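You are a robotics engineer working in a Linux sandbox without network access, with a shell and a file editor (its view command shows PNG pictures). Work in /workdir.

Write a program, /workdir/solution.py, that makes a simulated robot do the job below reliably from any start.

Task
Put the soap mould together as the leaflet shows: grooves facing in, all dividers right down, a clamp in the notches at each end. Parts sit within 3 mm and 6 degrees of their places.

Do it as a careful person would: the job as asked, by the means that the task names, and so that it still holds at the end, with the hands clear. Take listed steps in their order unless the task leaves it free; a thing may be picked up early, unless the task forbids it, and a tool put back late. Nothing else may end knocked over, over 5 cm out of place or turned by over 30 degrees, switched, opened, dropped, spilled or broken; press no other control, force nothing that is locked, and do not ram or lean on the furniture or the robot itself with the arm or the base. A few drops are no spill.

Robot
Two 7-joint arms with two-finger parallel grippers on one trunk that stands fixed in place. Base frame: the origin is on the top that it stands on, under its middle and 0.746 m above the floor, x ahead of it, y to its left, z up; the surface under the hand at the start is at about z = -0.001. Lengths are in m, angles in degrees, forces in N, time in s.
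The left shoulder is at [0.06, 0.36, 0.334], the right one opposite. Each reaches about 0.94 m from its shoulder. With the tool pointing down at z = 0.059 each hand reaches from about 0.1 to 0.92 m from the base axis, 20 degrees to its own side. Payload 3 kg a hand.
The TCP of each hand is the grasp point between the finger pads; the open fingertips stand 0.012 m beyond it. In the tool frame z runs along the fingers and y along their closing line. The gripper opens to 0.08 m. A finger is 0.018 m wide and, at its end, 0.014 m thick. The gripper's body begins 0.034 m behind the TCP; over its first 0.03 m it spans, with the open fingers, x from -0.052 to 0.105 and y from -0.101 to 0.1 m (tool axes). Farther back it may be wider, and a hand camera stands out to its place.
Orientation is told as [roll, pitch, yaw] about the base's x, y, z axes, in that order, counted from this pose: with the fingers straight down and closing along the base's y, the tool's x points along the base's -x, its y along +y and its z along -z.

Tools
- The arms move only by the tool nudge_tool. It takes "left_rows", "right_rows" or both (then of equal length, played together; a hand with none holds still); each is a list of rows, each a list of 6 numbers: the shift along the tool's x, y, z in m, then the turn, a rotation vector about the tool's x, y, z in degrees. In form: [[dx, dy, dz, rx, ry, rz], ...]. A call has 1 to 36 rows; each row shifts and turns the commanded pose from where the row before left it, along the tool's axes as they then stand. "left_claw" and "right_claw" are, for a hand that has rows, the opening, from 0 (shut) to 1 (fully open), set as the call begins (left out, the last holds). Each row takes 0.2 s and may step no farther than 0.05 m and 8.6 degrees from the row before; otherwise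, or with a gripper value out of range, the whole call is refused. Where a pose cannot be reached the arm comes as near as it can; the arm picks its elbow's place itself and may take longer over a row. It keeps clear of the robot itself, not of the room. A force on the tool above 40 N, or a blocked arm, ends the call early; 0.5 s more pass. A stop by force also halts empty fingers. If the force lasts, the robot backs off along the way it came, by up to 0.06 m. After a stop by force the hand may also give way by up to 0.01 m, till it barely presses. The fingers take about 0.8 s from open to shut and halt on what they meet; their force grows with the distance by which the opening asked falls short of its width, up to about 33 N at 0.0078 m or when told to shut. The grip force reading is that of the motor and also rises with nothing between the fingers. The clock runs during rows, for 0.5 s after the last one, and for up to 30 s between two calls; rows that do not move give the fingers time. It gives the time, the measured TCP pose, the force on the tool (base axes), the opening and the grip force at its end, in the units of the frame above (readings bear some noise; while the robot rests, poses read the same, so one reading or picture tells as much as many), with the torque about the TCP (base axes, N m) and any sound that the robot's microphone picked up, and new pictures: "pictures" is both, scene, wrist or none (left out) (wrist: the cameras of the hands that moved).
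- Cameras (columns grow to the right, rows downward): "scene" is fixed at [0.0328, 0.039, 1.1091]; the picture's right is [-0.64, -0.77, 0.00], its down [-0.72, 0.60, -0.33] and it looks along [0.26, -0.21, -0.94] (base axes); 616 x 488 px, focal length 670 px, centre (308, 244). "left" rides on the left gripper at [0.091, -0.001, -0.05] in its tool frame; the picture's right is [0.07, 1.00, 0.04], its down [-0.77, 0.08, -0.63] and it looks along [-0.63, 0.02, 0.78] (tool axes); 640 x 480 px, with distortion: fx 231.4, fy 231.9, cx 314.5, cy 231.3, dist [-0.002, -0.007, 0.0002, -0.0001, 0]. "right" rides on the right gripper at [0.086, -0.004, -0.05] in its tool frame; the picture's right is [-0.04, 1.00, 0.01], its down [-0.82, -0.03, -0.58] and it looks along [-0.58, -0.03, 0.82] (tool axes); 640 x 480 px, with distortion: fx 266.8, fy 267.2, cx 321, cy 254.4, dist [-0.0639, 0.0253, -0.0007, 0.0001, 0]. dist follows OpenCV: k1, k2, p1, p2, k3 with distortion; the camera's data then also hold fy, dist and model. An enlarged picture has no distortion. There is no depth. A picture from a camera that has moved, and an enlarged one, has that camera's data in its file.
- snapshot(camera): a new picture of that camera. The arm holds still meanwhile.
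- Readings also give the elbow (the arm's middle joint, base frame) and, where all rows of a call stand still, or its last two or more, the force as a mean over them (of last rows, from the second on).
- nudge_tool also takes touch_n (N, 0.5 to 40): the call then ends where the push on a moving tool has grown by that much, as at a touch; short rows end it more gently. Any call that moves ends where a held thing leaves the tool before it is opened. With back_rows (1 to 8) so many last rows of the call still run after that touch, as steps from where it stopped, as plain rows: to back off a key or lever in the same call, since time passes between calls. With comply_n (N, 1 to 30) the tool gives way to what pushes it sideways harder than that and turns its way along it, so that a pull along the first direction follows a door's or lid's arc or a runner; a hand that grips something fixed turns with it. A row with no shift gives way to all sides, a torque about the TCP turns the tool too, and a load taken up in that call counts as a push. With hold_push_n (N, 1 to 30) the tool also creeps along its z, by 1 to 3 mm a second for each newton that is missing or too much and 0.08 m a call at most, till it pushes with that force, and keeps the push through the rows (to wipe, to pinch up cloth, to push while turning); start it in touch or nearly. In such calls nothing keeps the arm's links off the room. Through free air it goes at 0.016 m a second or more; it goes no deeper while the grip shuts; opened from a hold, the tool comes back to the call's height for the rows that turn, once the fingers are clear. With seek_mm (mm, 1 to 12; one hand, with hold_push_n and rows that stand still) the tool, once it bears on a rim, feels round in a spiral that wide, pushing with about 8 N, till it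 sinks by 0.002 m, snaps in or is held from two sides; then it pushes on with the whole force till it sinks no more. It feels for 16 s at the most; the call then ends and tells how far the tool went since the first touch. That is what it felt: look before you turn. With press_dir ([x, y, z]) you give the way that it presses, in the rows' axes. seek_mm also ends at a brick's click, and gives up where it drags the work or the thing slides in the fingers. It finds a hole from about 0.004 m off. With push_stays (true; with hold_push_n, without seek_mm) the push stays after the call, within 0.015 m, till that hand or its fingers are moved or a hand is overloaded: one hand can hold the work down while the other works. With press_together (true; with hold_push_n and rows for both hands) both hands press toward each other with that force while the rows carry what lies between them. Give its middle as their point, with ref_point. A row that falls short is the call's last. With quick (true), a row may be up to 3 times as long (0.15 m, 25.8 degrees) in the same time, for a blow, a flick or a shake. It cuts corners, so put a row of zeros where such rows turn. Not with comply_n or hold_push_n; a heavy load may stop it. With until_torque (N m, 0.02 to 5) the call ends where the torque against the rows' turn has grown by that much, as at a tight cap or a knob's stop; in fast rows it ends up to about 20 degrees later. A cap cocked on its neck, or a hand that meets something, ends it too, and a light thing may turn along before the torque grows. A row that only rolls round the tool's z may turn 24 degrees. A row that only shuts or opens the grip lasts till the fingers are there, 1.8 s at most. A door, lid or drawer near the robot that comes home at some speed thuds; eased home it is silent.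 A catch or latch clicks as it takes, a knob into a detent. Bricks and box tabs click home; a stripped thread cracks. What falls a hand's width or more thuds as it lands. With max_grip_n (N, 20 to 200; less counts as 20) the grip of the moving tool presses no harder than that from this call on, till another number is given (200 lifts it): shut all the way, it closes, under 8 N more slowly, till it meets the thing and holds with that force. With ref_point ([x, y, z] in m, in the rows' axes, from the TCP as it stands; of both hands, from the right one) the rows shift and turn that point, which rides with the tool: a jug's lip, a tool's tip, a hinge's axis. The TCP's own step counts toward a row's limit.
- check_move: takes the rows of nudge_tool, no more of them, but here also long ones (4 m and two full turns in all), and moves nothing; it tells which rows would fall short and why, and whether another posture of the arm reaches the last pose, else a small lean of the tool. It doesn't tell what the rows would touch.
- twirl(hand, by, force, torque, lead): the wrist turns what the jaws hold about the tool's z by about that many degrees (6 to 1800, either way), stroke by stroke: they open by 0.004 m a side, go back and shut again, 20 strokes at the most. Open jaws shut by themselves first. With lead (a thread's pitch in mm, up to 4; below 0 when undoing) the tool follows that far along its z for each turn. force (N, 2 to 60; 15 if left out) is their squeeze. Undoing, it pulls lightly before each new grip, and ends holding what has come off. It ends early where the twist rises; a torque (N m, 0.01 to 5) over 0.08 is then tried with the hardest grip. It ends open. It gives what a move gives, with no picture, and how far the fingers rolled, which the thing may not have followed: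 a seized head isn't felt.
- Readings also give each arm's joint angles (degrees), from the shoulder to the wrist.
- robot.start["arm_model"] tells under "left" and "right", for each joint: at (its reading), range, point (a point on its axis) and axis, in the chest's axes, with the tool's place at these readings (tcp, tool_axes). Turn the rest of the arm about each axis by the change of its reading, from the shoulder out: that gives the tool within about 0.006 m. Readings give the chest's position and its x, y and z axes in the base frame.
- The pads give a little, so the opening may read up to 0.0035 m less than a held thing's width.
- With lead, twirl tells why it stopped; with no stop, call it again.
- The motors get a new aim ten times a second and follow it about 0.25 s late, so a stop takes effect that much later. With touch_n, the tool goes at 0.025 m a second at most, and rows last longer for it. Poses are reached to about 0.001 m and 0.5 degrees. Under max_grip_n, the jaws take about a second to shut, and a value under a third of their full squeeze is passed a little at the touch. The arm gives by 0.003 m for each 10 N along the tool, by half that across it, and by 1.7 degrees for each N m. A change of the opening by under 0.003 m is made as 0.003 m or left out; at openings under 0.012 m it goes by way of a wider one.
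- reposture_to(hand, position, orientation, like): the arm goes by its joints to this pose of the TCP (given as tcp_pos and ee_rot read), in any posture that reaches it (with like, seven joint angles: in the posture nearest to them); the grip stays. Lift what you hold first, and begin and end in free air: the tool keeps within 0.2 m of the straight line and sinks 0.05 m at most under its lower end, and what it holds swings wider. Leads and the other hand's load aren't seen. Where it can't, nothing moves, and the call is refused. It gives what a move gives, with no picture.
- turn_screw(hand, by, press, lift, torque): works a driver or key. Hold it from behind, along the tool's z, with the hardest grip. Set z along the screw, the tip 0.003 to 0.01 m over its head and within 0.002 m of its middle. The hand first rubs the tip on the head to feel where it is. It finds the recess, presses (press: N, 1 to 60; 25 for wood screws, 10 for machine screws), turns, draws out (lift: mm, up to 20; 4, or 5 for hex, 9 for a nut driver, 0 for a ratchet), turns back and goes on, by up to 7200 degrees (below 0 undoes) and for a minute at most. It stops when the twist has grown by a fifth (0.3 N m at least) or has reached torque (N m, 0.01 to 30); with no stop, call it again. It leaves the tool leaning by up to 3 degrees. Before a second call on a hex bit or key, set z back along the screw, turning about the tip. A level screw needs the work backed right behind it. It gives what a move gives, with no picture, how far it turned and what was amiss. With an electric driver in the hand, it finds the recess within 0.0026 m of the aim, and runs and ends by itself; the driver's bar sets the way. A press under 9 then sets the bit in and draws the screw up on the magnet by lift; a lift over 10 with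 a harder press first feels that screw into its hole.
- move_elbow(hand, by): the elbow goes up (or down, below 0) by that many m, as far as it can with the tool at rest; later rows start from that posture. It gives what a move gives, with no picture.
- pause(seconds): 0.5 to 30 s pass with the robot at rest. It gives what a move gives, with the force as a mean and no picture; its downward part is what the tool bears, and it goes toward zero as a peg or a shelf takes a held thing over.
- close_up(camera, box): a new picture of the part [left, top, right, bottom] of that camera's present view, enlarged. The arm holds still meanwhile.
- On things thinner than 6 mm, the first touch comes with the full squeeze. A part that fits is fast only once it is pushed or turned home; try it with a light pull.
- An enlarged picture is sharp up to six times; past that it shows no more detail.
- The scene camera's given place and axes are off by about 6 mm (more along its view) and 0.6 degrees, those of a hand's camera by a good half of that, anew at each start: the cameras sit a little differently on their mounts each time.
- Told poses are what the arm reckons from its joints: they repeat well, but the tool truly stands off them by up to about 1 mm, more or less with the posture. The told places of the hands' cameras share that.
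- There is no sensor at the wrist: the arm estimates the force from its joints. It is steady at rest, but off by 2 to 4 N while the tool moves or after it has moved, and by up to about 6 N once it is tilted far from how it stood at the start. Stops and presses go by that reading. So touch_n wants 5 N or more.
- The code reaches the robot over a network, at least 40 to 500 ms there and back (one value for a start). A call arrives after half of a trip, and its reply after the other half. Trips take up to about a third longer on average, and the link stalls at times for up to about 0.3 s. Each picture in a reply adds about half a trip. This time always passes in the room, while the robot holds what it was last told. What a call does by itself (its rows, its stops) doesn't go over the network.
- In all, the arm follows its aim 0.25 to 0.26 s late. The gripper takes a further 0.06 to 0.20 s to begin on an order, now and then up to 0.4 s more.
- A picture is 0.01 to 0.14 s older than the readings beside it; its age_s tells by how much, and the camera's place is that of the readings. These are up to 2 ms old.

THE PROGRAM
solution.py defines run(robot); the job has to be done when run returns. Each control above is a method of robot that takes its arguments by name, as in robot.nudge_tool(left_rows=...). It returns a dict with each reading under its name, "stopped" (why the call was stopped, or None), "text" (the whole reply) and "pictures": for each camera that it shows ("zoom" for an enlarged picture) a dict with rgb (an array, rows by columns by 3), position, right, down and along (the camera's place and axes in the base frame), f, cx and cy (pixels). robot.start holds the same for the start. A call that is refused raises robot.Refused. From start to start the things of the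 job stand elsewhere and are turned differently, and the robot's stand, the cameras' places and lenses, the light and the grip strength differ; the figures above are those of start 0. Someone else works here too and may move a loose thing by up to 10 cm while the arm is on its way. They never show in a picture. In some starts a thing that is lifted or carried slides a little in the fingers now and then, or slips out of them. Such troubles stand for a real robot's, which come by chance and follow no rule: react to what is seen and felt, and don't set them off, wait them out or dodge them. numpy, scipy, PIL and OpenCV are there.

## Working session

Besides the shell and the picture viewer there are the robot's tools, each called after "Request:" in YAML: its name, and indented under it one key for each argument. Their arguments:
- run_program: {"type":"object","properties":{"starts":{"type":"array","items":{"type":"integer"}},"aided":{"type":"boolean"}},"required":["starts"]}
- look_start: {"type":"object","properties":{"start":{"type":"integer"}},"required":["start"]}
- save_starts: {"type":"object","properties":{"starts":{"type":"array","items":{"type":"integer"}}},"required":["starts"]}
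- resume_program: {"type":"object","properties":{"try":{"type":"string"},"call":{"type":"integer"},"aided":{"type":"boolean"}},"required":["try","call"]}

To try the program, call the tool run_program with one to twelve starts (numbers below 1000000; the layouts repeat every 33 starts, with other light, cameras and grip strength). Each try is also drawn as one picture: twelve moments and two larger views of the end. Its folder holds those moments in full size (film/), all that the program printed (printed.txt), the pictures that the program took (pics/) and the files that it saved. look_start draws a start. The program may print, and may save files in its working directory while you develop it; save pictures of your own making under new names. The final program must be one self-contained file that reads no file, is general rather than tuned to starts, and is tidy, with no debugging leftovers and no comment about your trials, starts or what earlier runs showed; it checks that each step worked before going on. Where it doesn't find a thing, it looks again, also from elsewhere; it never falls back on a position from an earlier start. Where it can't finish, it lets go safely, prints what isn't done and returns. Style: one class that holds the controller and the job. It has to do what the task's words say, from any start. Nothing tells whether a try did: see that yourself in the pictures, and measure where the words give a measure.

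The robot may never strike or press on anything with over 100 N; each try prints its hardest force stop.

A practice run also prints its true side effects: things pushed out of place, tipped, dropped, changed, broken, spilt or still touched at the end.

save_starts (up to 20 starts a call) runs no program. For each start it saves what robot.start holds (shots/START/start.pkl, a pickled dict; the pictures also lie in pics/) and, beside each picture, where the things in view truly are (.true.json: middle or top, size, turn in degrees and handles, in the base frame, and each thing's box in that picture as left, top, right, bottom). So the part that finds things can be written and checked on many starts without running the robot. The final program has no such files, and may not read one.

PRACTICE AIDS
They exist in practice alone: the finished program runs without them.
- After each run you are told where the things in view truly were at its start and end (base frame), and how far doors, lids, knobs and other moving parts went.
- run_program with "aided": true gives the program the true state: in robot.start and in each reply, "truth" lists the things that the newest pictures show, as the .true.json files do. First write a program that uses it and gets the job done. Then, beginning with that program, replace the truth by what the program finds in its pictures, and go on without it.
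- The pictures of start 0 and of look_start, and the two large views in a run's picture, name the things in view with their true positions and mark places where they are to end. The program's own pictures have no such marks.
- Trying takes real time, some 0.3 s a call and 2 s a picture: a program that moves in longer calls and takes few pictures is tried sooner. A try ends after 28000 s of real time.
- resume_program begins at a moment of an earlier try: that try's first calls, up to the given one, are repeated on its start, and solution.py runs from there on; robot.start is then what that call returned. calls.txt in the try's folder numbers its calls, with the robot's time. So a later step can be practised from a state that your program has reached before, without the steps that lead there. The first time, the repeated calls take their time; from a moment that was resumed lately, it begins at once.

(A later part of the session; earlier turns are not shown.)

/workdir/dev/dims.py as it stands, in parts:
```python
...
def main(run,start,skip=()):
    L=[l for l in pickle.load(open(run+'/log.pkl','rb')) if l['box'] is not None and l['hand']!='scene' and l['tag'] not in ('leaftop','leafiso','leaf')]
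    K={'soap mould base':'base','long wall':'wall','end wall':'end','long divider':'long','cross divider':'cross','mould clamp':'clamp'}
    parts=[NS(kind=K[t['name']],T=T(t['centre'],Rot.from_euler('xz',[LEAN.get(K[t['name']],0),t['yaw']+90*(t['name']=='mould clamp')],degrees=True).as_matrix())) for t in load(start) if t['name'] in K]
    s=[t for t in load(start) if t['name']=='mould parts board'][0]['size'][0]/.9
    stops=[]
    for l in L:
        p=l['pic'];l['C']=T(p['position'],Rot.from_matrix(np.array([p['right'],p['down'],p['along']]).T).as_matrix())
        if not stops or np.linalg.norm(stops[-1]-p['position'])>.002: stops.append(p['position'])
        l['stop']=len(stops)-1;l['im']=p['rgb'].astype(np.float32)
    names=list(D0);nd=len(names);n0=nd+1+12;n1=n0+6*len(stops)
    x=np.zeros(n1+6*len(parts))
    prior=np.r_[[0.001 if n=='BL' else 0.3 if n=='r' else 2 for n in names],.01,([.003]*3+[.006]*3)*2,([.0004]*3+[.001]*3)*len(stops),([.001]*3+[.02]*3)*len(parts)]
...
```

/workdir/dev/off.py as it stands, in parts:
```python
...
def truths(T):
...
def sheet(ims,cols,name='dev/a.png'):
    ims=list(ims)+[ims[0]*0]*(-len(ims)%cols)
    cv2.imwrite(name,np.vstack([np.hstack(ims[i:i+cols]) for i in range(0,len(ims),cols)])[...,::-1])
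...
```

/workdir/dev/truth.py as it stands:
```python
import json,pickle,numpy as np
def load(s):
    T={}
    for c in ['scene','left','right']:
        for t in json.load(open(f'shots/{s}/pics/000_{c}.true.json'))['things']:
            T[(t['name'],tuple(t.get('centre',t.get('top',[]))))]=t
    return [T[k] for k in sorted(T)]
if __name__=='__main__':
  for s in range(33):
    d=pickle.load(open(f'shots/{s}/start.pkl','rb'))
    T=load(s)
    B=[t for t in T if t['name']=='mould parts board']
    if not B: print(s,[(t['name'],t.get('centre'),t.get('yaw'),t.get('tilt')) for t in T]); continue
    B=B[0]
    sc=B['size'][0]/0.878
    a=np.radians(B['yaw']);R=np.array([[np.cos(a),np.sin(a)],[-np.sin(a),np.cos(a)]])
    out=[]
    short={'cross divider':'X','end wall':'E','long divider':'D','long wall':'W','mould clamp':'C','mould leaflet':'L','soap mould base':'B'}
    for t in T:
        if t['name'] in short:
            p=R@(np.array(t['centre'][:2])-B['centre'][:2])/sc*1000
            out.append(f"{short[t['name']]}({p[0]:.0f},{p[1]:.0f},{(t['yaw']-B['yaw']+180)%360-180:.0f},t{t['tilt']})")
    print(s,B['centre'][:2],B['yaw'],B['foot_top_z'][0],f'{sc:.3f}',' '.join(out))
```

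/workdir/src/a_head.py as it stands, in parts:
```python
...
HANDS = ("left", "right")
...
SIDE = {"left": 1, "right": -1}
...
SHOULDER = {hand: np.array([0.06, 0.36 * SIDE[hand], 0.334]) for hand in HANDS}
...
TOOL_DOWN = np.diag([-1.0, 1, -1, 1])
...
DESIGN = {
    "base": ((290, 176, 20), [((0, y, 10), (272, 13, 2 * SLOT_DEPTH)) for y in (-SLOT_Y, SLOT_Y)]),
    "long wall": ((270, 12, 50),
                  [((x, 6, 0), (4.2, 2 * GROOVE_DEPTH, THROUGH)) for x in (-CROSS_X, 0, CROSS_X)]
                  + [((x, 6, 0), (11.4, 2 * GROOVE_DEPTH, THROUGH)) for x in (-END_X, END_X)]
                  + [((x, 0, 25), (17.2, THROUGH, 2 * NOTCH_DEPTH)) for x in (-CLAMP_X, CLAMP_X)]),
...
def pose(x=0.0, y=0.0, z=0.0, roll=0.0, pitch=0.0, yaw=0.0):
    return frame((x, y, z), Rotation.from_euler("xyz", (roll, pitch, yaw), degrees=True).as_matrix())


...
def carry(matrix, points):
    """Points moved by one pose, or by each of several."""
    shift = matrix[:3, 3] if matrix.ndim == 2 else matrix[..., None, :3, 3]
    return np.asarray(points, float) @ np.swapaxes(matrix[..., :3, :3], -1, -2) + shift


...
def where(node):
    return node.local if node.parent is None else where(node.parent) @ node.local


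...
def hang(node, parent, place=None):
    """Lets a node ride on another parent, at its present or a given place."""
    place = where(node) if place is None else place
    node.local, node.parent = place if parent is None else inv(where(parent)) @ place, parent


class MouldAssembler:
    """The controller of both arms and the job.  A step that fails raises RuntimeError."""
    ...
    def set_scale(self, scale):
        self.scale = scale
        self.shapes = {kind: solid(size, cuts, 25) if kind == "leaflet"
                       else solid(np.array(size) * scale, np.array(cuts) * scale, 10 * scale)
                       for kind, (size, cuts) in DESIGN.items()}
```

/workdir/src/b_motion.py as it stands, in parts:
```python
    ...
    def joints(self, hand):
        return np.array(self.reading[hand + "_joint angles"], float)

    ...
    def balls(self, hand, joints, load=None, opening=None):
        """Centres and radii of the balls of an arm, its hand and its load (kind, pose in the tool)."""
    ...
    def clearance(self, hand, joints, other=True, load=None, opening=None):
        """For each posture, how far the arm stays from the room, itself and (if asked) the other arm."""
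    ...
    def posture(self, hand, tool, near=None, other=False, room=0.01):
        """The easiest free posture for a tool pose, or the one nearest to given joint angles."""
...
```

```bash
cd /workdir && cat src/f_job.py src/x_dbg.py; ls dev runs | head -80
```

```text
    # ---------------------------------------------------------------- taking parts

    def lay_out_seats(self):
        """The places of the parts on the base, in the leaflet's order."""
        self.seats = []
        for kind, foot, entry, spots in (
                ("long wall", -SLOT_DEPTH, SLOT_DEPTH, [(0, -SLOT_Y, 0), (0, SLOT_Y, 180)]),
                ("end wall", 0, 42, [(-END_X, 0, -90), (END_X, 0, 90)]),
                ("long divider", 0, 42, [(0, 0, 0)]),
                ("cross divider", 0, 42, [(x, 0, 90) for x in (-CROSS_X, 0, CROSS_X)]),
                ("clamp", 42 - NOTCH_DEPTH - CLAMP_LEG, CLAMP_LEG, [(-CLAMP_X, 0, 90), (CLAMP_X, 0, 90)])):
            height = DESIGN["base"][0][2] / 2 + foot + DESIGN[kind][0][2] / 2
            for x, y, yaw in spots:
                place = pose(*np.array([x, y, height]) * self.scale * MM, yaw=yaw)
                ways = [place] if "wall" in kind else [place, place @ pose(yaw=180)]
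                self.seats.append(Record(kind=kind, ways=ways, entry=entry * self.scale * MM, key=object()))

    def top_grips(self, kind):
        """Tool poses, in a part's frame, that pinch its upper edge, each with a cost."""
        half = self.shapes[kind].half
        offsets = {"long wall": (0, 25, 50, 72), "end wall": (0, 20, 38), "long divider": (0, 24, 48, 68),
                   "cross divider": (20, 30, 42), "clamp": (0, 22, 44)}[kind]
        depth = -0.0035 if kind == "clamp" else 0.007
        return [(abs(x) / 25 + abs(tilt) / 8 + 1.5 * (x * (yaw - 90) < 0),
                 pose(x * MM * self.scale, 0, half[2] - depth, pitch=tilt) @ pose(yaw=yaw) @ TOOL_DOWN)
                for x in sorted({sign * x for x in offsets for sign in (-1, 1)})
                for tilt in (0, -10, 10, -22, 22) for yaw in (0, 180)]

    def hand_room(self, tool, opening, part):
        """How far the fingers, and the rest of the hand, stay from everything but a part."""
        balls = hand_shape(opening, fine=True)
        room = self.room_around(carry(tool, balls[:, :3]), [part]) - balls[:, 3]
        fingers = balls[:, 3] < 0.002
        return room[fingers].min(), room[~fingers].min()

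    def reach(self, hand, tool, rise):
        """A cost, and the postures at a tool pose and straight above it; None if the arm can't move between them."""
        low = self.posture(hand, tool, room=-0.02)
        high = None if low is None else self.posture(hand, pose(z=rise) @ tool, low, room=0)
        if high is None or abs(high - low).max() > 40:
            return None
        tight = max(0, 12 - min(joint_room(low), joint_room(high)))
        return tight / 2 + max(0, 75 - low[3]) / 10 + abs(low[4]) / 40, low, high

    def plan(self, parts, seats):
        """The easiest choice of part, seat, hand and grip."""
        options = []
        for part in parts:
            half = self.shapes[part.kind].half
            opening = 2 * half[1] + 0.011
            for cost, grip in self.top_grips(part.kind):
                body = hand_shape(opening)[:-4]
                if (box_distance(carry(grip, body[:, :3]), np.eye(4), half) - body[:, 3]).min() < 0.003:
                    continue
                fingers, rest = self.hand_room(where(part) @ grip, opening, part)
                if fingers > -0.005 and rest > 0.002 and (where(part) @ grip)[2, 2] < -0.5:
                    cost += max(0, 0.004 - fingers) / 0.0007 + max(0, 0.015 - rest) / 0.003 + 3 * part.failures
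                    options += [(cost + part.failures * self.random.random(), part, grip, hand) for hand in HANDS]
        best = None
        for cost, part, grip, hand in sorted(options, key=lambda option: option[0]):
            if best and cost > best.cost:
                break
            fetch = self.reach(hand, where(part) @ grip, 0.1)
            for seat in seats if fetch else ():
                for way in seat.ways:
                    tool = pose(z=0.004) @ where(self.base) @ way @ grip
                    fingers, rest = self.hand_room(tool, 2 * self.shapes[part.kind].half[1] + 0.008, part)
                    total = cost + fetch[0] + max(0, 0.02 - rest) / 0.003
                    bring = fingers > -0.002 and (not best or total < best.cost) and self.reach(hand, tool, seat.entry + 0.05)
                    if bring and (not best or total + bring[0] < best.cost):
                        best = Record(cost=total + bring[0], part=part, grip=grip, hand=hand, seat=seat, way=way,
                                      over_part=fetch[2], at_seat=bring[1], over_seat=bring[2])
        return best

    def near(self, thing, distance):
        spots = carry(where(thing), grid(np.linspace(-1, 1, 5), [0], [0]) * self.shapes[thing.kind].half)
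        return [other for other in self.things if other is not thing and other.kind != "leaflet"
                and box_distance(spots, where(other), self.shapes[other.kind].half).min() < distance]

    def pick(self, hand, part, grip):
        """From above a part: looks at it once more, takes it and lifts it."""
        half = self.shapes[part.kind].half
        part.slack = slack((1.5, 1.5, 0.7), (2, 0.4, 0.7))
        pictures = self.shoot(hand, [self.box_around(hand, self.corners(part), 0.01)])
        before = part.local  #DBG
        self.fit(pictures, [part])
        dbg('pick', hand, part.kind, round(part.quality, 2), part.seen, dfmt(inv(before) @ part.local), 'grip', dfmt(grip @ TOOL_DOWN)); dsave(self, 'pick', pictures)  #DBG
        if part.quality < 0.35:
            self.things.remove(part)
            raise RuntimeError(f"the {part.kind} is no longer where it was")
        tool = self.tool[hand].told @ inv(self.tool[hand].local) @ where(part) @ grip
        width = 2 * abs(grip[:3, 1]) @ half
        self.glide(hand, pose(z=0.028) @ tool, opening=width + 0.011, rest=3)
        if self.glide(hand, tool, step=0.005, touch_n=6):
            self.glide(hand, rest=1, opening=0)
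        dbg('  width', self.opening(hand), width, self.reading[hand + '_grasp_force'], self.reading['stopped'], self.reading[hand + '_ft_force'])  #DBG
        if not width - 0.0035 < self.opening(hand) < width + 0.002 or self.opening(hand) < 0.001:
            self.glide(hand, rest=1, opening=width + 0.011)
            self.glide(hand, pose(z=0.1) @ tool)
            raise RuntimeError(f"the fingers missed the {part.kind}")
        shift = inv(grip) @ inv(where(part)) @ where(self.tool[hand])
        shift = pose(shift[0, 3], 0, shift[2, 3], pitch=np.degrees(untwist(shift)[4]))
        part.local, part.parent, part.width = inv(grip @ shift), self.tool[hand], self.opening(hand)
        self.held[hand] = part
        self.glide(hand, pose(z=0.02) @ self.told(hand), step=0.007)
        self.glide(hand, pose(z=0.1) @ tool)
        self.check_load(hand)

    def let_go(self, hand, parent=None):
        """Opens the fingers a little, rises clear of the part and opens them fully."""
        part, self.held[hand] = self.held[hand], None
        hang(part, parent)
        self.glide(hand, rest=2, opening=max(0.013, part.width + 0.008))
        self.glide(hand, pose(z=0.03) @ self.told(hand), step=0.01)
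        self.glide(hand, pose(z=0.06) @ self.told(hand))
        self.glide(hand, rest=1, opening=FULL_OPENING)

    # ---------------------------------------------------------------- putting parts in

    def seated(self, kind):
        return [thing for thing in self.things if thing.seat and thing.kind == kind]

    def mates(self, kind):
        """The things that a part of this kind goes into."""
        return {"long wall": [self.base], "long divider": self.seated("end wall")}.get(kind, self.seated("long wall"))

    def aim(self, kind, way, deep):
        """The part's final pose, going by where the mouths of its grooves and slits really are."""
        ideal = where(self.base) @ way
        if kind == "long wall":
            return ideal

        def mouth(mate, height):
            spot = carry(inv(mate.way), way[:3, 3]) * (1, 0, 0) + (0, 0, height * self.shapes[mate.kind].half[2])
            return carry(inv(ideal) @ where(mate), spot)

        first, second = sorted((mouth(mate, 1) for mate in self.mates(kind)), key=lambda spot: spot[0])
        middle = (first + second) / 2
        if deep and kind == "cross divider":
            middle = 0.3 * middle + 0.7 * mouth(self.seated("long divider")[0], 0.5)
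        dbg('     span', ((second - first) * 1e3).round(1), (middle * 1e3).round(1), end=' ')  #DBG
        return ideal @ pose(*middle[:2], yaw=np.degrees(np.arctan2(*(second - first)[1::-1])))

    def measure(self, hand, part, wide=False):
        """Fits the held part and what it goes into, in pictures of both its ends from both hands."""
        half = self.shapes[part.kind].half
        ends = [carry(where(part), grid([0.8 * sign, sign], [0], (-1, 0.5)) * half) for sign in (-1, 1)]
        pictures = [picture for each in HANDS
                    for picture in self.shoot(each, [self.box_around(each, end, 0.02) for end in ends])]
        others = [self.base] + [thing for thing in self.things if thing.seat]
        for thing in others:
            thing.slack = slack((0.7, 0.7, 0.3), (0.15, 0.15, 0.3)) if thing is self.base else slack((0.5, 0.5, 0.2), (1, 0.15, 0.3))
        part.slack = slack((3, 0.7, 3), (0.7, 3, 0.5)) if wide else slack((0.7, 0.3, 1), (0.4, 1.2, 0.2))
        before = part.local  #DBG
        self.fit(pictures, others + [part])
        dbg('   m', dsave(self, 'm', pictures), ' '.join(f'{t.quality:.2f}' for t in others + [part]), 'inhand', dfmt(inv(before) @ part.local), 'F', self.reading[hand + '_ft_force'], self.reading[hand + '_torque'], self.reading['stopped'] or '')  #DBG

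    def steer(self, hand, part, *places, **options):
        """Moves the hand so that the held part goes through these poses."""
        to_tool = inv(part.local) @ inv(self.tool[hand].local) @ self.told(hand)
        done = self.glide(hand, *[place @ to_tool for place in places], **options)
        self.check_load(hand)
        return done

    def offsets(self, part, goal):
        """Where the two lower corners of a part are from where they should end, in the goal's axes."""
        corners = grid((-1, 1), [0], [-1]) * self.shapes[part.kind].half
        return carry(inv(goal) @ where(part), corners) - corners

    def insert(self, hand, part, seat, way, beside):
        """From above the seat: lines the part up, leads it into each of its narrows and takes it down."""
        half = self.shapes[part.kind].half
        goal = where(self.base) @ way
        self.steer(hand, part, goal @ pose(z=seat.entry + 0.025), step=0.005, touch_n=6)
        spots = carry(goal @ pose(z=seat.entry), grid((-1, 1), [0], (-1, 0, 1)) * half)
        bearing = np.degrees(np.arctan2(goal[1, 1], goal[0, 1]))
        if not any(self.take_vantage(OTHER[hand], spots, bearing, 35, far, beside) for far in (0.2, 0.24, 0.28, 0.32)):
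            raise RuntimeError("the other hand finds no place to watch from")
        self.measure(hand, part, wide=True)
        narrows = [seat.entry] + {"cross divider": [half[2]], "clamp": [NOTCH_DEPTH * MM * self.scale]}.get(part.kind, [])
        for stage, level in enumerate(narrows):
            for attempt in range(14):
                goal = self.aim(part.kind, way, stage > 0)
                over = goal @ pose(z=level + 0.0025)
                self.steer(hand, part, over @ pose(z=0.004), over, step=0.004, touch_n=6)
                self.measure(hand, part)
                goal = self.aim(part.kind, way, stage > 0)
                off = self.offsets(part, goal)
                dbg('over', stage, ((off - [0, 0, level]) * 1e3).round(2).tolist())  #DBG
                if abs(off[:, :2]).max() > (0.35 + 0.03 * attempt) * MM:
                    continue
                self.steer(hand, part, frame(goal[:3, 2] * (level - 0.003 - off[:, 2].max())) @ where(part), step=0.0015, touch_n=6, rest=2)
                self.measure(hand, part)
                off = self.offsets(part, self.aim(part.kind, way, stage > 0))
                dbg('IN  ', stage, ((off - [0, 0, level]) * 1e3).round(2).tolist())  #DBG
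                if off[:, 2].max() < level - 0.0015:
                    break
            else:
                raise RuntimeError(f"the {part.kind} doesn't go in")
        if part.kind != "clamp":
            self.steer(hand, part, goal, step=0.003, touch_n=8, rest=2)
            self.measure(hand, part)
            dbg('DOWN', (self.offsets(part, self.aim(part.kind, way, True)) * 1e3).round(2).tolist())  #DBG
        self.let_go(hand, self.base)
        part.seat, part.way = seat, way

    def work(self):
        self.survey()
        self.lay_out_seats()
        for kind in COUNT:
            for _ in range(COUNT[kind]):
                taken = [thing.seat.key for thing in self.seated(kind)]
                plan = self.plan([thing for thing in self.things if thing.kind == kind and not thing.seat],
                                 [seat for seat in self.seats if seat.kind == kind and seat.key not in taken])
                dbg('PLAN', kind, plan.hand, round(plan.cost, 1), 'clock', self.reading['clock'], dtime())  #DBG
                self.travel(plan.hand, plan.over_part)
                self.pick(plan.hand, plan.part, plan.grip)
                self.travel(plan.hand, plan.over_seat)
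                self.insert(plan.hand, plan.part, plan.seat, plan.way, [plan.at_seat, plan.over_seat])


def run(robot):
    MouldAssembler(robot).work()


import time, pickle, traceback
T0=time.time(); DS=Record(n=0,truth={},calls=0,save=True)
def dbg(*a,**k): print(*a,**k)
def dtime(): return f'real {time.time()-T0:.0f} cpu {time.process_time():.0f} call {DS.calls}'
def dfmt(T):
    v=untwist(T); return '['+' '.join(f'{x:.1f}' for x in v[:3]*1e3)+' | '+' '.join(f'{x:.1f}' for x in np.degrees(v[3:]))+']'
def dtruth(m,t):
    N={'base':'soap mould base','clamp':'mould clamp','leaflet':'mould leaflet'}.get(t.kind,t.kind)
    c=[x for x in DS.truth.values() if x['name']==N]
    if not c: return dfmt(where(t))
    x=min(c,key=lambda x:norm(x['centre']-where(t)[:3,3]))
    P=pose(*x['centre'],yaw=x['yaw']+90*(t.kind=='clamp'),roll=180*(x['tilt']>170))
    if t.kind=='leaflet': P=P@pose(0,-0.02,0.002,roll=-30)
    return 'err'+dfmt(inv(P)@where(t))
def dsave(m,tag,pictures):
    DS.n+=1
    if not DS.save: return DS.n
    P=[Record(**{k:(cv2.imencode('.jpg',v,[cv2.IMWRITE_JPEG_QUALITY,96,cv2.IMWRITE_JPEG_SAMPLING_FACTOR,0x111111])[1] if k=='rgb' else v) for k,v in vars(p).items() if k not in('tint','edginess','segments')}) for p in pictures]
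    st={k:v for k,v in vars(m).items() if k not in('robot','shapes','reading','lens')}
    st['reading']={k:v for k,v in m.reading.items() if k!='pictures'}
    pickle.dump((st,P),open(f'd{DS.n:03d}_{tag}.pkl','wb'))
    return DS.n
class Spy:
    def __init__(s,r): s.r=r; s.start=r.start; s.Refused=r.Refused; s.note(r.start)
    def note(s,x):
        for t in x.get('truth') or []:
            if 'centre' in t and 'yaw' in t: DS.truth[t['name'],tuple(t['centre'])]=t
    def __getattr__(s,n):
        def f(**k):
            DS.calls+=1
            try: x=getattr(s.r,n)(**k)
            except s.r.Refused as e:
                print('!! REFUSED',n,e)
                if n=='reposture_to':
                    m=DS.m;h=k['hand'];row=untwist(inv(m.told(h))@pose(*k['position'],*k['orientation'])@TOOL_DOWN);row[3:]=np.degrees(row[3:])
                    print('   ',h,m.joints(h).round().tolist(),'->',np.round(k['like']).tolist(),'other',m.joints(OTHER[h]).round().tolist(),np.round(k['position'],3),(m.clearance(h,np.linspace(m.joints(h),k['like'],8))*1e3).round())
                    print('   ',s.r.check_move(**{h+'_rows':[row.tolist()]})['text'][:400]);DS.calls+=1
                raise
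            s.note(x)
            tx=x['text']
            if n!='close_up' and (x['stopped'] and 'touch_n' not in k or any(w in tx for w in('out of reach','short','sound','thud','left the'))): print('!!',DS.calls,n,x['stopped'],'|',[l[:200] for l in tx.split('\n') if any(w in l for w in('reach','short','ound','thud','left the'))])
            return x
        return f
def run(robot):
    DS.m=MouldAssembler(Spy(robot))
    try: DS.m.work()
    except Exception: print('\n'.join(l for l in traceback.format_exc().split('\n') if 'File' in l or 'Error' in l))
    print('END',dtime())
dev:
a.png
b.png
base.py
c.png
dims.py
kin.py
lm.py
m0.png
m1.png
m2.png
mont.py
off.py
ov
t1.py
t2.py
t3.py
truth.py

runs:
002_start0
004_start2
005_start13
006_start13
007_start2
008_start2
009_start2
010_start2
011_start2
012_start0
012_start1
012_start5
012_start6
013_start2
014_start0
014_start1
014_start2
```

```bash
cd /workdir && cat dev/off.py; echo ------; cat runs/014_start0/printed.txt | cut -c1-220 | head -80
```

```text
import sys,pickle,glob,time
sys.path.insert(0,'dev')
from truth import load
exec(''.join(open(f).read() for f in sorted(glob.glob('src/[a-x]_*.py'))))
np.set_printoptions(precision=2,suppress=True,linewidth=170)
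NAME={'soap mould base':'base','mould clamp':'clamp','mould leaflet':'leaflet'}
def truths(T):
    out=[]
    for t in T:
        k=NAME.get(t['name'],t['name'])
        if k in DESIGN:
            P=pose(*t['centre'],yaw=t['yaw']+90*(k=='clamp'),roll=180*(t['tilt']>170))
            if k=='leaflet': P=P@pose(0,-0.02,0.002,roll=-30)
            out.append((k,P))
    return out
def terr(k,P,TT):
    c=[Q for kk,Q in TT if kk==k]
    if not c: return 'none'
    Q=min(c,key=lambda Q:norm(Q[:3,3]-P[:3,3]));v=untwist(inv(Q)@P)
    return f'{(v[:3]*1e3).round(1)} {np.degrees(v[3:]).round(1)}'
def survey(d):
    D=pickle.load(open(d+'/survey.pkl','rb'))
    m=MouldAssembler(Record(start=D['start']))
    tools={};P=[]
    for p in D['P']:
        told=p.pop('told');t=tools.setdefault(told.tobytes(),link(told.copy(),told=told,slack=m.tool['left'].slack))
        P.append(Record(tool=t,**p))
    return m,P,truths(load(int(d.split('start')[-1])%33))
def overlay(m,p,things,k=1):
    im=cv2.resize(p.rgb,None,fx=k,fy=k,interpolation=cv2.INTER_CUBIC)
    for t in things:
        tr=m.trace(p,t,{},np.zeros((1,1)))
        if not tr: continue
        sh=m.shapes[t.kind];ag=m.agreement(tr,0*tr.blur,1.3).max(1)
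        e=m.project(p,carry(where(t),[sh.middle-sh.arm*.5,sh.middle+sh.arm*.5]))[0][:,tr.piece]
        for a,b,g in zip(*((e+.5)*k-.5),ag): cv2.line(im,np.int32(a*16),np.int32(b*16),(255*(1-g),255*g,0),1,cv2.LINE_AA,4)
    return im[::-1,::-1]
def sheet(ims,cols,name='dev/a.png'):
    ims=list(ims)+[ims[0]*0]*(-len(ims)%cols)
    cv2.imwrite(name,np.vstack([np.hstack(ims[i:i+cols]) for i in range(0,len(ims),cols)])[...,::-1])
def plotlines(L,name='dev/b.png'):
    im=np.zeros((600,1500,3),np.uint8)
    for l in L:
        c=cv2.applyColorMap(np.uint8([[np.clip((l[:,2].mean()+.01)/.09*255,0,255)]]),cv2.COLORMAP_JET)[0,0]
        a,b=np.int32(np.c_[750-l[:,1]*1e3,700-l[:,0]*1e3]*16);cv2.line(im,a,b,c.tolist(),1,cv2.LINE_AA,4)
    cv2.imwrite(name,im)
------
base [0.57 0.43 0.21 0.57 0.57 0.57] (np.float64(0.7402664673561821), np.float64(2756.5), 'err[-0.0 -0.6 -0.6 | -1.2 0.2 179.9]')
leaflet [0.73 0.38 0.45 0.73 0.38 0.52] (np.float64(0.8628697549870925), np.float64(476.5), 'err[0.9 -0.6 -1.5 | 0.2 -0.5 179.6]')
found clamp 0.75 0.75 247.0 err[-0.3 -0.8 -0.0 | -0.3 -4.6 -0.1]
found cross divider 0.75 0.75 583.0 err[0.1 -1.2 -0.8 | -4.1 -0.2 -0.4]
found end wall 0.75 0.75 649.5 err[-0.4 -1.0 -0.8 | -0.3 -0.2 -0.4]
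found long wall 0.74 0.74 1560.0 err[-1.1 -0.7 -0.9 | -0.0 0.1 -0.5]
found cross divider 0.74 0.74 426.0 err[-0.1 -1.3 -0.8 | -4.0 -0.2 -0.4]
found long wall 0.73 0.73 1523.0 err[1.2 -0.1 -1.1 | 0.0 -0.1 -0.4]
found end wall 0.73 0.78 494.0 err[-0.2 1.0 -0.7 | 0.5 0.3 -0.4]
found cross divider 0.71 0.78 433.5 err[0.1 -1.1 -0.9 | -3.7 -0.2 -0.4]
found long divider 0.69 0.69 983.5 err[1.3 0.5 -0.6 | -3.7 -0.1 -0.5]
found clamp 0.66 0.71 329.0 err[0.3 0.6 -0.6 | -0.3 -0.5 -179.8]
scale 0.9759433330200371 [ 3.  -2.8  1.4  5.2  1.3 -2.5] [ 0.2  0.9  6.  -1.4  1.8  1.8]
   base 0.75 err[0.3 0.4 -0.3 | -0.9 0.2 179.9]
   leaflet 0.86 err[0.9 -0.6 -1.5 | 0.2 -0.5 179.6]
   clamp 0.79 err[0.0 -0.3 -0.0 | -0.1 -4.4 -0.1]
   cross divider 0.81 err[0.2 -0.2 -0.6 | -4.1 -0.0 -0.4]
   end wall 0.79 err[-0.3 0.0 -0.5 | -0.3 0.0 -0.4]
   long wall 0.78 err[-0.0 -0.8 -0.5 | 0.2 -0.0 -0.4]
   cross divider 0.83 err[0.1 -0.5 -0.7 | -4.0 0.0 -0.4]
   long wall 0.77 err[0.1 0.0 -0.5 | -0.1 0.0 -0.4]
   end wall 0.82 err[-0.4 -0.0 -0.5 | 0.6 0.0 -0.4]
   cross divider 0.79 err[0.2 -0.3 -0.7 | -3.9 0.0 -0.4]
   long divider 0.7 err[0.1 0.6 -0.5 | -4.0 -0.0 -0.4]
   clamp 0.74 err[0.1 -0.1 -0.6 | -0.0 -0.3 -179.8]
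PLAN long wall right 0.1 clock 124.0 real 150 cpu 38 call 74
pick right long wall 0.8 77.5 [-0.1 -0.0 -0.2 | -0.3 0.0 -0.0] grip [0.0 0.0 17.4 | 0.0 0.0 180.0]
  width 0.0118 0.011711319996240477 32.9 None [-0.1, 3.3, 1.3]
   m 3 0.80 0.79 inhand [-0.2 0.6 0.5 | 0.8 -0.1 -0.0] F [-2.5, 1.6, 0.9] [-0.25, -0.42, 0.11] 
   m 4 0.75 0.84 inhand [-0.3 -0.0 -0.1 | -0.0 0.0 0.0] F [-2.2, 3.0, -0.8] [-0.34, -0.25, 0.05] 
over 0 [[-0.08, 0.57, 2.53], [-0.08, -0.37, 2.29]]
   m 5 0.75 0.81 inhand [0.1 0.0 0.1 | 0.0 -0.1 -0.0] F [-1.7, 2.9, -0.3] [-0.33, -0.15, 0.02] 
over 0 [[-0.14, -0.82, 2.29], [-0.14, 0.45, 2.8]]
   m 6 0.77 0.82 inhand [0.1 -0.0 0.1 | -0.0 -0.0 0.0] F [-2.1, 2.4, -2.4] [-0.21, -0.28, 0.01] 
over 0 [[0.49, 0.0, 2.06], [0.49, -1.12, 2.55]]
   m 7 0.77 0.84 inhand [0.1 -0.0 0.1 | -0.0 0.0 -0.0] F [-1.0, 2.3, -1.3] [-0.11, -0.14, 0.0] 
over 0 [[-0.1, 0.22, 2.15], [-0.1, 1.38, 2.39]]
   m 8 0.77 0.83 inhand [-0.1 0.0 -0.1 | 0.0 0.0 -0.0] F [-1.4, 1.1, 1.7] [-0.12, -0.21, 0.03] 
over 0 [[0.08, 0.24, 3.11], [0.08, -0.94, 1.77]]
   m 9 0.75 0.82 inhand [-0.0 0.1 -0.0 | 0.1 -0.0 0.0] F [-0.5, 1.4, -0.1] [-0.12, -0.12, -0.03] 
over 0 [[-0.21, -0.6, 2.32], [-0.21, 0.45, 2.99]]
   m 10 0.75 0.82 inhand [0.1 -0.0 0.1 | 0.0 -0.1 0.0] F [-1.6, 2.0, -0.3] [-0.1, -0.19, -0.03] 
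over 0 [[0.11, 0.53, 2.31], [0.11, 0.04, 3.01]]
   m 11 0.75 0.83 inhand [0.0 -0.0 0.0 | -0.1 0.0 -0.0] F [-1.9, 2.5, -0.1] [-0.27, -0.27, 0.01] 
over 0 [[-0.31, 0.16, 2.83], [-0.31, -0.31, 1.73]]
   m 12 0.75 0.84 inhand [0.1 -0.0 0.0 | -0.0 -0.0 0.0] F [-2.4, 1.2, 0.6] [-0.05, -0.25, 0.02] 
IN   0 [[-0.19, 0.59, -3.45], [-0.19, -0.02, -4.45]]
   m 13 0.75 0.84 inhand [-0.0 -0.0 -0.0 | 0.0 0.1 0.0] F [-2.8, 0.3, 0.2] [0.07, -0.36, 0.05] 
DOWN [[-0.29, 0.23, -0.26], [-0.29, -0.25, 0.02]]
PLAN long wall right 3.0 clock 198.4 real 266 cpu 41 call 148
pick right long wall 0.8 80.0 [-0.2 0.2 -0.0 | -0.2 0.1 0.0] grip [24.4 0.0 17.4 | 15.7 0.0 179.3]
  width 0.0118 0.011711319996240477 32.7 None [-2.1, 2.0, -0.1]
   m 15 0.69 0.82 0.77 inhand [0.1 0.1 0.4 | -0.5 -0.1 0.0] F [-1.7, 0.6, -0.8] [-0.02, -0.13, 0.06] 
   m 16 0.68 0.85 0.79 inhand [0.1 0.1 0.0 | 0.2 -0.0 0.0] F [-1.3, 1.3, 0.8] [-0.06, -0.23, -0.01] 
over 0 [[-0.0, 0.2, 2.4], [-0.0, 0.05, 2.89]]
   m 17 0.54 0.84 0.78 inhand [-0.1 0.1 -0.0 | 0.2 0.0 0.0] F [-2.8, 1.7, -0.9] [-0.14, -0.34, -0.05] stopped in row 5 (right hand): the force on the tool changed by as much as was asked; the commanded pose now lies on t
IN   0 [[0.03, 0.72, -1.91], [0.03, 0.29, -1.25]]
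   m 18 0.69 0.86 0.80 inhand [0.0 0.0 0.0 | 0.0 -0.0 -0.0] F [-0.7, 1.5, -1.2] [-0.15, -0.08, 0.01] 
over 0 [[0.03, 0.43, 3.31], [0.03, 0.08, 2.61]]
   m 19 0.67 0.86 0.80 inhand [-0.0 0.0 -0.0 | 0.0 -0.0 0.0] F [-1.3, 1.5, -1.1] [-0.05, -0.14, 0.13] 
over 0 [[0.05, 0.51, 3.13], [0.05, 0.17, 2.44]]
   m 20 0.67 0.86 0.79 inhand [-0.0 0.0 -0.0 | 0.0 -0.0 0.0] F [-1.5, 2.5, -1.2] [-0.21, -0.22, 0.1] 
over 0 [[0.5, -1.81, 1.8], [0.49, -0.38, 2.72]]
   m 21 0.69 0.86 0.79 inhand [0.0 0.0 -0.0 | 0.0 -0.0 -0.0] F [-1.3, 1.7, 0.5] [-0.27, -0.25, 0.17] 
over 0 [[0.15, 0.52, 2.24], [0.15, 0.37, 2.33]]
   m 22 0.69 0.86 0.80 inhand [-0.0 0.0 -0.0 | 0.0 -0.0 0.0] F [0.8, 2.9, 1.4] [-0.35, -0.05, 0.17] 
over 0 [[0.12, 0.5, 2.84], [0.12, 0.35, 2.93]]
   m 23 0.59 0.83 0.76 inhand [-0.0 0.0 -0.0 | 0.1 -0.0 -0.0] F [1.2, 3.1, 0.6] [-0.26, 0.02, 0.1] 
IN   0 [[-0.23, 0.78, -4.02], [-0.23, 0.15, -3.59]]
   m 24 0.58 0.84 0.78 inhand [0.0 0.0 -0.0 | 0.1 -0.1 -0.0] F [-0.6, 2.7, 1.0] [-0.05, -0.16, 0.03] 
DOWN [[0.62, -0.05, 0.41], [0.62, -0.35, 0.21]]
PLAN end wall left 0.6 clock 261.0 real 375 cpu 43 call 215
  File "solution.py", line 1144, in run
  File "solution.py", line 1089, in work
  File "solution.py", line 420, in travel
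    raise RuntimeError(f"the {hand} arm finds no way")
RuntimeError: the left arm finds no way
END real 382 cpu 43 call 219
```

View /workdir/start0/pics/000_scene.png

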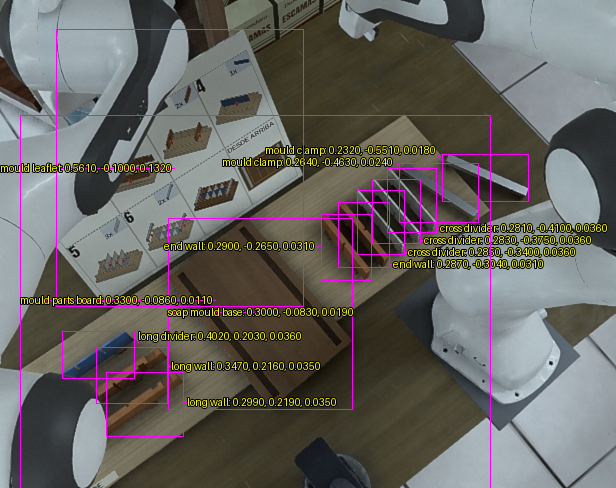

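```bash
cd /workdir && ls runs/014_start0 runs/014_start0/film | head -60; ls; ls shots | tr '\n' ' '
```

```text
runs/014_start0:
calls.txt
d001_survey.pkl
d002_pick.pkl
d003_m.pkl
d004_m.pkl
d005_m.pkl
d006_m.pkl
d007_m.pkl
d008_m.pkl
d009_m.pkl
d010_m.pkl
d011_m.pkl
d012_m.pkl
d013_m.pkl
d014_pick.pkl
d015_m.pkl
d016_m.pkl
d017_m.pkl
d018_m.pkl
d019_m.pkl
d020_m.pkl
d021_m.pkl
d022_m.pkl
d023_m.pkl
d024_m.pkl
film
film.png
pics
printed.txt
solution.py

runs/014_start0/film:
00_0s.png
01_16s.png
02_27s.png
03_46s.png
04_89s.png
05_107s.png
06_124s.png
07_150s.png
08_177s.png
09_208s.png
10_233s.png
11_272s.png
dev
mk.sh
pics
runs
shots
solution.py
src
start0
0 1 10 11 12 13 14 15 16 17 18 19 2 20 21 22 23 24 25 26 27 28 29 3 30 31 32 4 5 6 7 8 9 
```

View /workdir/runs/014_start0/film.png

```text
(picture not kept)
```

```bash
cd /workdir && tail -8 runs/014_start0/calls.txt | cut -c1-400; grep -A3 REFUSED runs/014_start1/printed.txt | cut -c1-500 | head -30; tail -12 runs/014_start2/printed.txt | cut -c1-400
```

```text
212 256.8 s nudge_tool
213 258.3 s nudge_tool
214 259.6 s nudge_tool
215 261.0 s nudge_tool
216 264.7 s reposture_to
217 268.0 s reposture_to
218 271.1 s reposture_to
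219 272.0 s reposture_to
!! REFUSED reposture_to it found no way there; nothing moved
    left [100.0, -50.0, -50.0, 171.0, -61.0, 56.0, 97.0] -> [81.0, -79.0, -73.0, 171.0, -68.0, 77.0, -35.0] other [-38.0, -29.0, -1.0, 147.0, -0.0, 62.0, -38.0] [0.304 0.228 0.19 ] [ 96. 109.  94.  77.  76.  90.  86.  68.]
    left hand would fall short: row 1 (row 1: the arm would meet the robot's body; short by 0.112 m and 85.0 degrees; another posture of the arm reaches the last pose)
!! REFUSED reposture_to it found no way there; nothing moved
    left [114.0, -79.0, -52.0, 171.0, -64.0, 88.0, 103.0] -> [81.0, -79.0, -73.0, 171.0, -68.0, 77.0, -35.0] other [-38.0, -29.0, -1.0, 147.0, -0.0, 62.0, -38.0] [0.304 0.228 0.19 ] [47. 70. 57. 47. 54. 77. 81. 68.]
    left hand would fall short: row 1 (row 1: the arm would meet the robot's body; short by 0.125 m and 89.0 degrees; another posture of the arm reaches the last pose)
!! REFUSED reposture_to it found no way there; nothing moved
    left [114.0, -79.0, -52.0, 171.0, -64.0, 88.0, 103.0] -> [81.0, -79.0, -73.0, 171.0, -68.0, 77.0, -35.0] other [-38.0, -29.0, -1.0, 147.0, -0.0, 62.0, -38.0] [0.304 0.228 0.19 ] [47. 70. 57. 47. 54. 77. 81. 68.]
    left hand would fall short: row 1 (row 1: the arm would meet the robot's body; short by 0.125 m and 89.0 degrees; another posture of the arm reaches the last pose)
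!! REFUSED reposture_to it found no way there; nothing moved
    left [117.0, -70.0, -41.0, 162.0, -52.0, 87.0, 102.0] -> [81.0, -79.0, -73.0, 171.0, -68.0, 77.0, -35.0] other [-38.0, -29.0, -1.0, 147.0, -0.0, 62.0, -38.0] [0.304 0.228 0.19 ] [77. 94. 67. 53. 59. 80. 83. 68.]
    every row is in reach
scale 0.9281100861395153 [ 1.9  2.  -3.2  8.3 -2.  -1.3] [ 2.2 -4.8 10.  -4.6 -1.4  1.4]
--
!! REFUSED reposture_to it found no way there; nothing moved
    right [70.0, 46.0, -0.0, 65.0, 1.0, 70.0, -12.0] -> [70.0, 50.0, 1.0, 71.0, -0.0, 60.0, -11.0] other [-38.0, -29.0, -1.0, 147.0, -0.0, 63.0, -38.0] [0.313 0.352 0.147] [24. 23. 23. 22. 22. 21. 21. 21.]
    every row is in reach
!! REFUSED reposture_to it found no way there; nothing moved
    right [70.0, 46.0, -0.0, 65.0, 1.0, 70.0, -12.0] -> [70.0, 50.0, 1.0, 71.0, -0.0, 60.0, -11.0] other [-38.0, -29.0, -1.0, 147.0, -0.0, 63.0, -38.0] [0.313 0.352 0.147] [24. 23. 23. 22. 22. 21. 21. 21.]
    every row is in reach
!! REFUSED reposture_to it found no way there; nothing moved
    right [69.0, 44.0, 1.0, 68.0, -1.0, 68.0, -11.0] -> [70.0, 50.0, 1.0, 71.0, -0.0, 60.0, -11.0] other [-38.0, -29.0, -1.0, 147.0, -0.0, 63.0, -38.0] [0.313 0.352 0.147] [24. 23. 23. 22. 22. 21. 21. 21.]
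    every row is in reach
!! REFUSED reposture_to it found no way there; nothing moved
    right [68.0, 37.0, 2.0, 66.0, -1.0, 76.0, -11.0] -> [70.0, 50.0, 1.0, 71.0, -0.0, 60.0, -11.0] other [-38.0, -29.0, -1.0, 147.0, -0.0, 63.0, -38.0] [0.313 0.352 0.147] [22. 26. 25. 25. 24. 23. 21. 21.]
    every row is in reach
!! REFUSED reposture_to it found no way there; nothing moved
    right [68.0, 37.0, 2.0, 66.0, -1.0, 76.0, -11.0] -> [70.0, 50.0, 1.0, 71.0, -0.0, 60.0, -11.0] other [-38.0, -29.0, -1.0, 147.0, -0.0, 63.0, -38.0] [0.313 0.352 0.147] [22. 26. 25. 25. 24. 23. 21. 21.]
    every row is in reach
!! REFUSED reposture_to it found no way there; nothing moved
DOWN [[-0.13, -0.08, 0.05], [-0.13, -0.42, 0.11]]
PLAN end wall left 0.4 clock 283.5 real 400 cpu 45 call 223
pick left end wall 0.83 41.5 [0.3 -0.0 -0.0 | 0.1 0.0 0.0] grip [0.0 0.0 13.3 | 0.0 0.0 180.0]
  width 0.0097 0.009682597020893921 24.9 None [0.4, -0.6, 1.2]
!! 233 nudge_tool stopped in row 4 (left hand): the held thing left the tool; the commanded pose is now the measured one | ['stopped in row 4 (left hand): the held thing left the tool; the commanded pose is now the measured one']
  File "solution.py", line 1144, in run
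  File "solution.py", line 1090, in work
  File "solution.py", line 980, in pick
  File "solution.py", line 429, in check_load
    raise RuntimeError(f"the {part.kind} has slipped out of the fingers")
RuntimeError: the end wall has slipped out of the fingers
END real 418 cpu 45 call 233
```

```bash
cd /workdir && cat >> dev/off.py <<'EOF'
def state(f):
    st,P=pickle.load(open(glob.glob(f)[0],'rb'))
    m=MouldAssembler.__new__(MouldAssembler);vars(m).update(st);m.set_scale(m.scale)
    for p in P: p.rgb=cv2.imdecode(p.rgb,1)
    return m,P
EOF
cat > dev/t4.py <<'EOF'
exec(open('dev/off.py').read())
m,P=state('runs/014_start0/d024*')
part=m.held['right'];m.held['right']=None;hang(part,m.base);part.seat=m.seats[1]
plan=m.plan([t for t in m.things if t.kind=='end wall'],[s for s in m.seats if s.kind=='end wall'])
print(plan.hand,plan.over_part,where(plan.part)[:3,3])
for h in HANDS: m.reading[h+'_joint angles']=m.posture(h, pose(0.36, 0.6 * SIDE[h], 0.34) @ TOOL_DOWN, room=-1)
print(m.clearance('left',plan.over_part),m.clearance('left',plan.over_part,False))
c,r=m.balls('left',plan.over_part);c2,r2=m.balls('right',m.joints('right'))
d=norm(c[0][:,None]-c2[0],axis=-1)-r[:,None]-r2
i,j=np.unravel_index(d.argmin(),d.shape);print(i,j,c[0][i],r[i],c2[0][j],r2[j])
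EOF
python dev/t4.py
```

```text
left [  68.26   32.93    1.71  100.48   -1.09   46.28 -113.  ] [ 0.29 -0.26  0.03]
[-0.] [0.04]
12 4 [ 0.19 -0.21  0.35] 0.062 [ 0.1  -0.31  0.33] 0.068
```

```bash
cd /workdir && cat > dev/t5.py <<'EOF'
exec(open('dev/off.py').read())
ims=[]
for s in range(33):
    T=load(s)
    im=np.full((250,500,3),255,np.uint8)
    def px(p): return np.int32(np.c_[250-p[:,1]*350,245-p[:,0]*350]*16)
    for h in HANDS:
        cv2.circle(im,px(SHOULDER[h][None])[0],int(.235*350*16),(200,200,200),1,cv2.LINE_AA,4)
        cv2.circle(im,px(SHOULDER[h][None])[0],int(.07*350*16),(100,100,100),-1,cv2.LINE_AA,4)
    for t in T:
        if t['name']=='mould parts board':
            P=pose(*t['centre'],yaw=t['yaw']);h=np.array(t['size'])/2
            cv2.polylines(im,[px(carry(P,np.array([[-1,-1,0],[1,-1,0],[1,1,0],[-1,1,0]])*h))],True,(200,200,120),1,cv2.LINE_AA,4)
    for k,P in truths(T):
        h=np.array(DESIGN[k][0])/2e3*.97
        c={'base':(90,50,20),'long wall':(220,100,0),'end wall':(255,0,0),'long divider':(0,0,255),'cross divider':(0,160,0),'clamp':(160,0,160),'leaflet':(0,0,0)}[k]
        q=np.array([[-1,0,-1],[1,0,-1],[1,0,1],[-1,0,1]]) if k=='leaflet' else np.array([[-1,-1,0],[1,-1,0],[1,1,0],[-1,1,0]])
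        cv2.polylines(im,[px(carry(P,q*h))],True,c,1,cv2.LINE_AA,4)
    cv2.putText(im,str(s),(5,20),0,.6,(0,0,0),2);cv2.rectangle(im,(0,0),(499,249),(0,0,0))
    ims.append(im)
sheet(ims[:18],3,'dev/a.png');sheet(ims[18:],3,'dev/b.png')
EOF
python dev/t5.py
```

```text
(no output)
```

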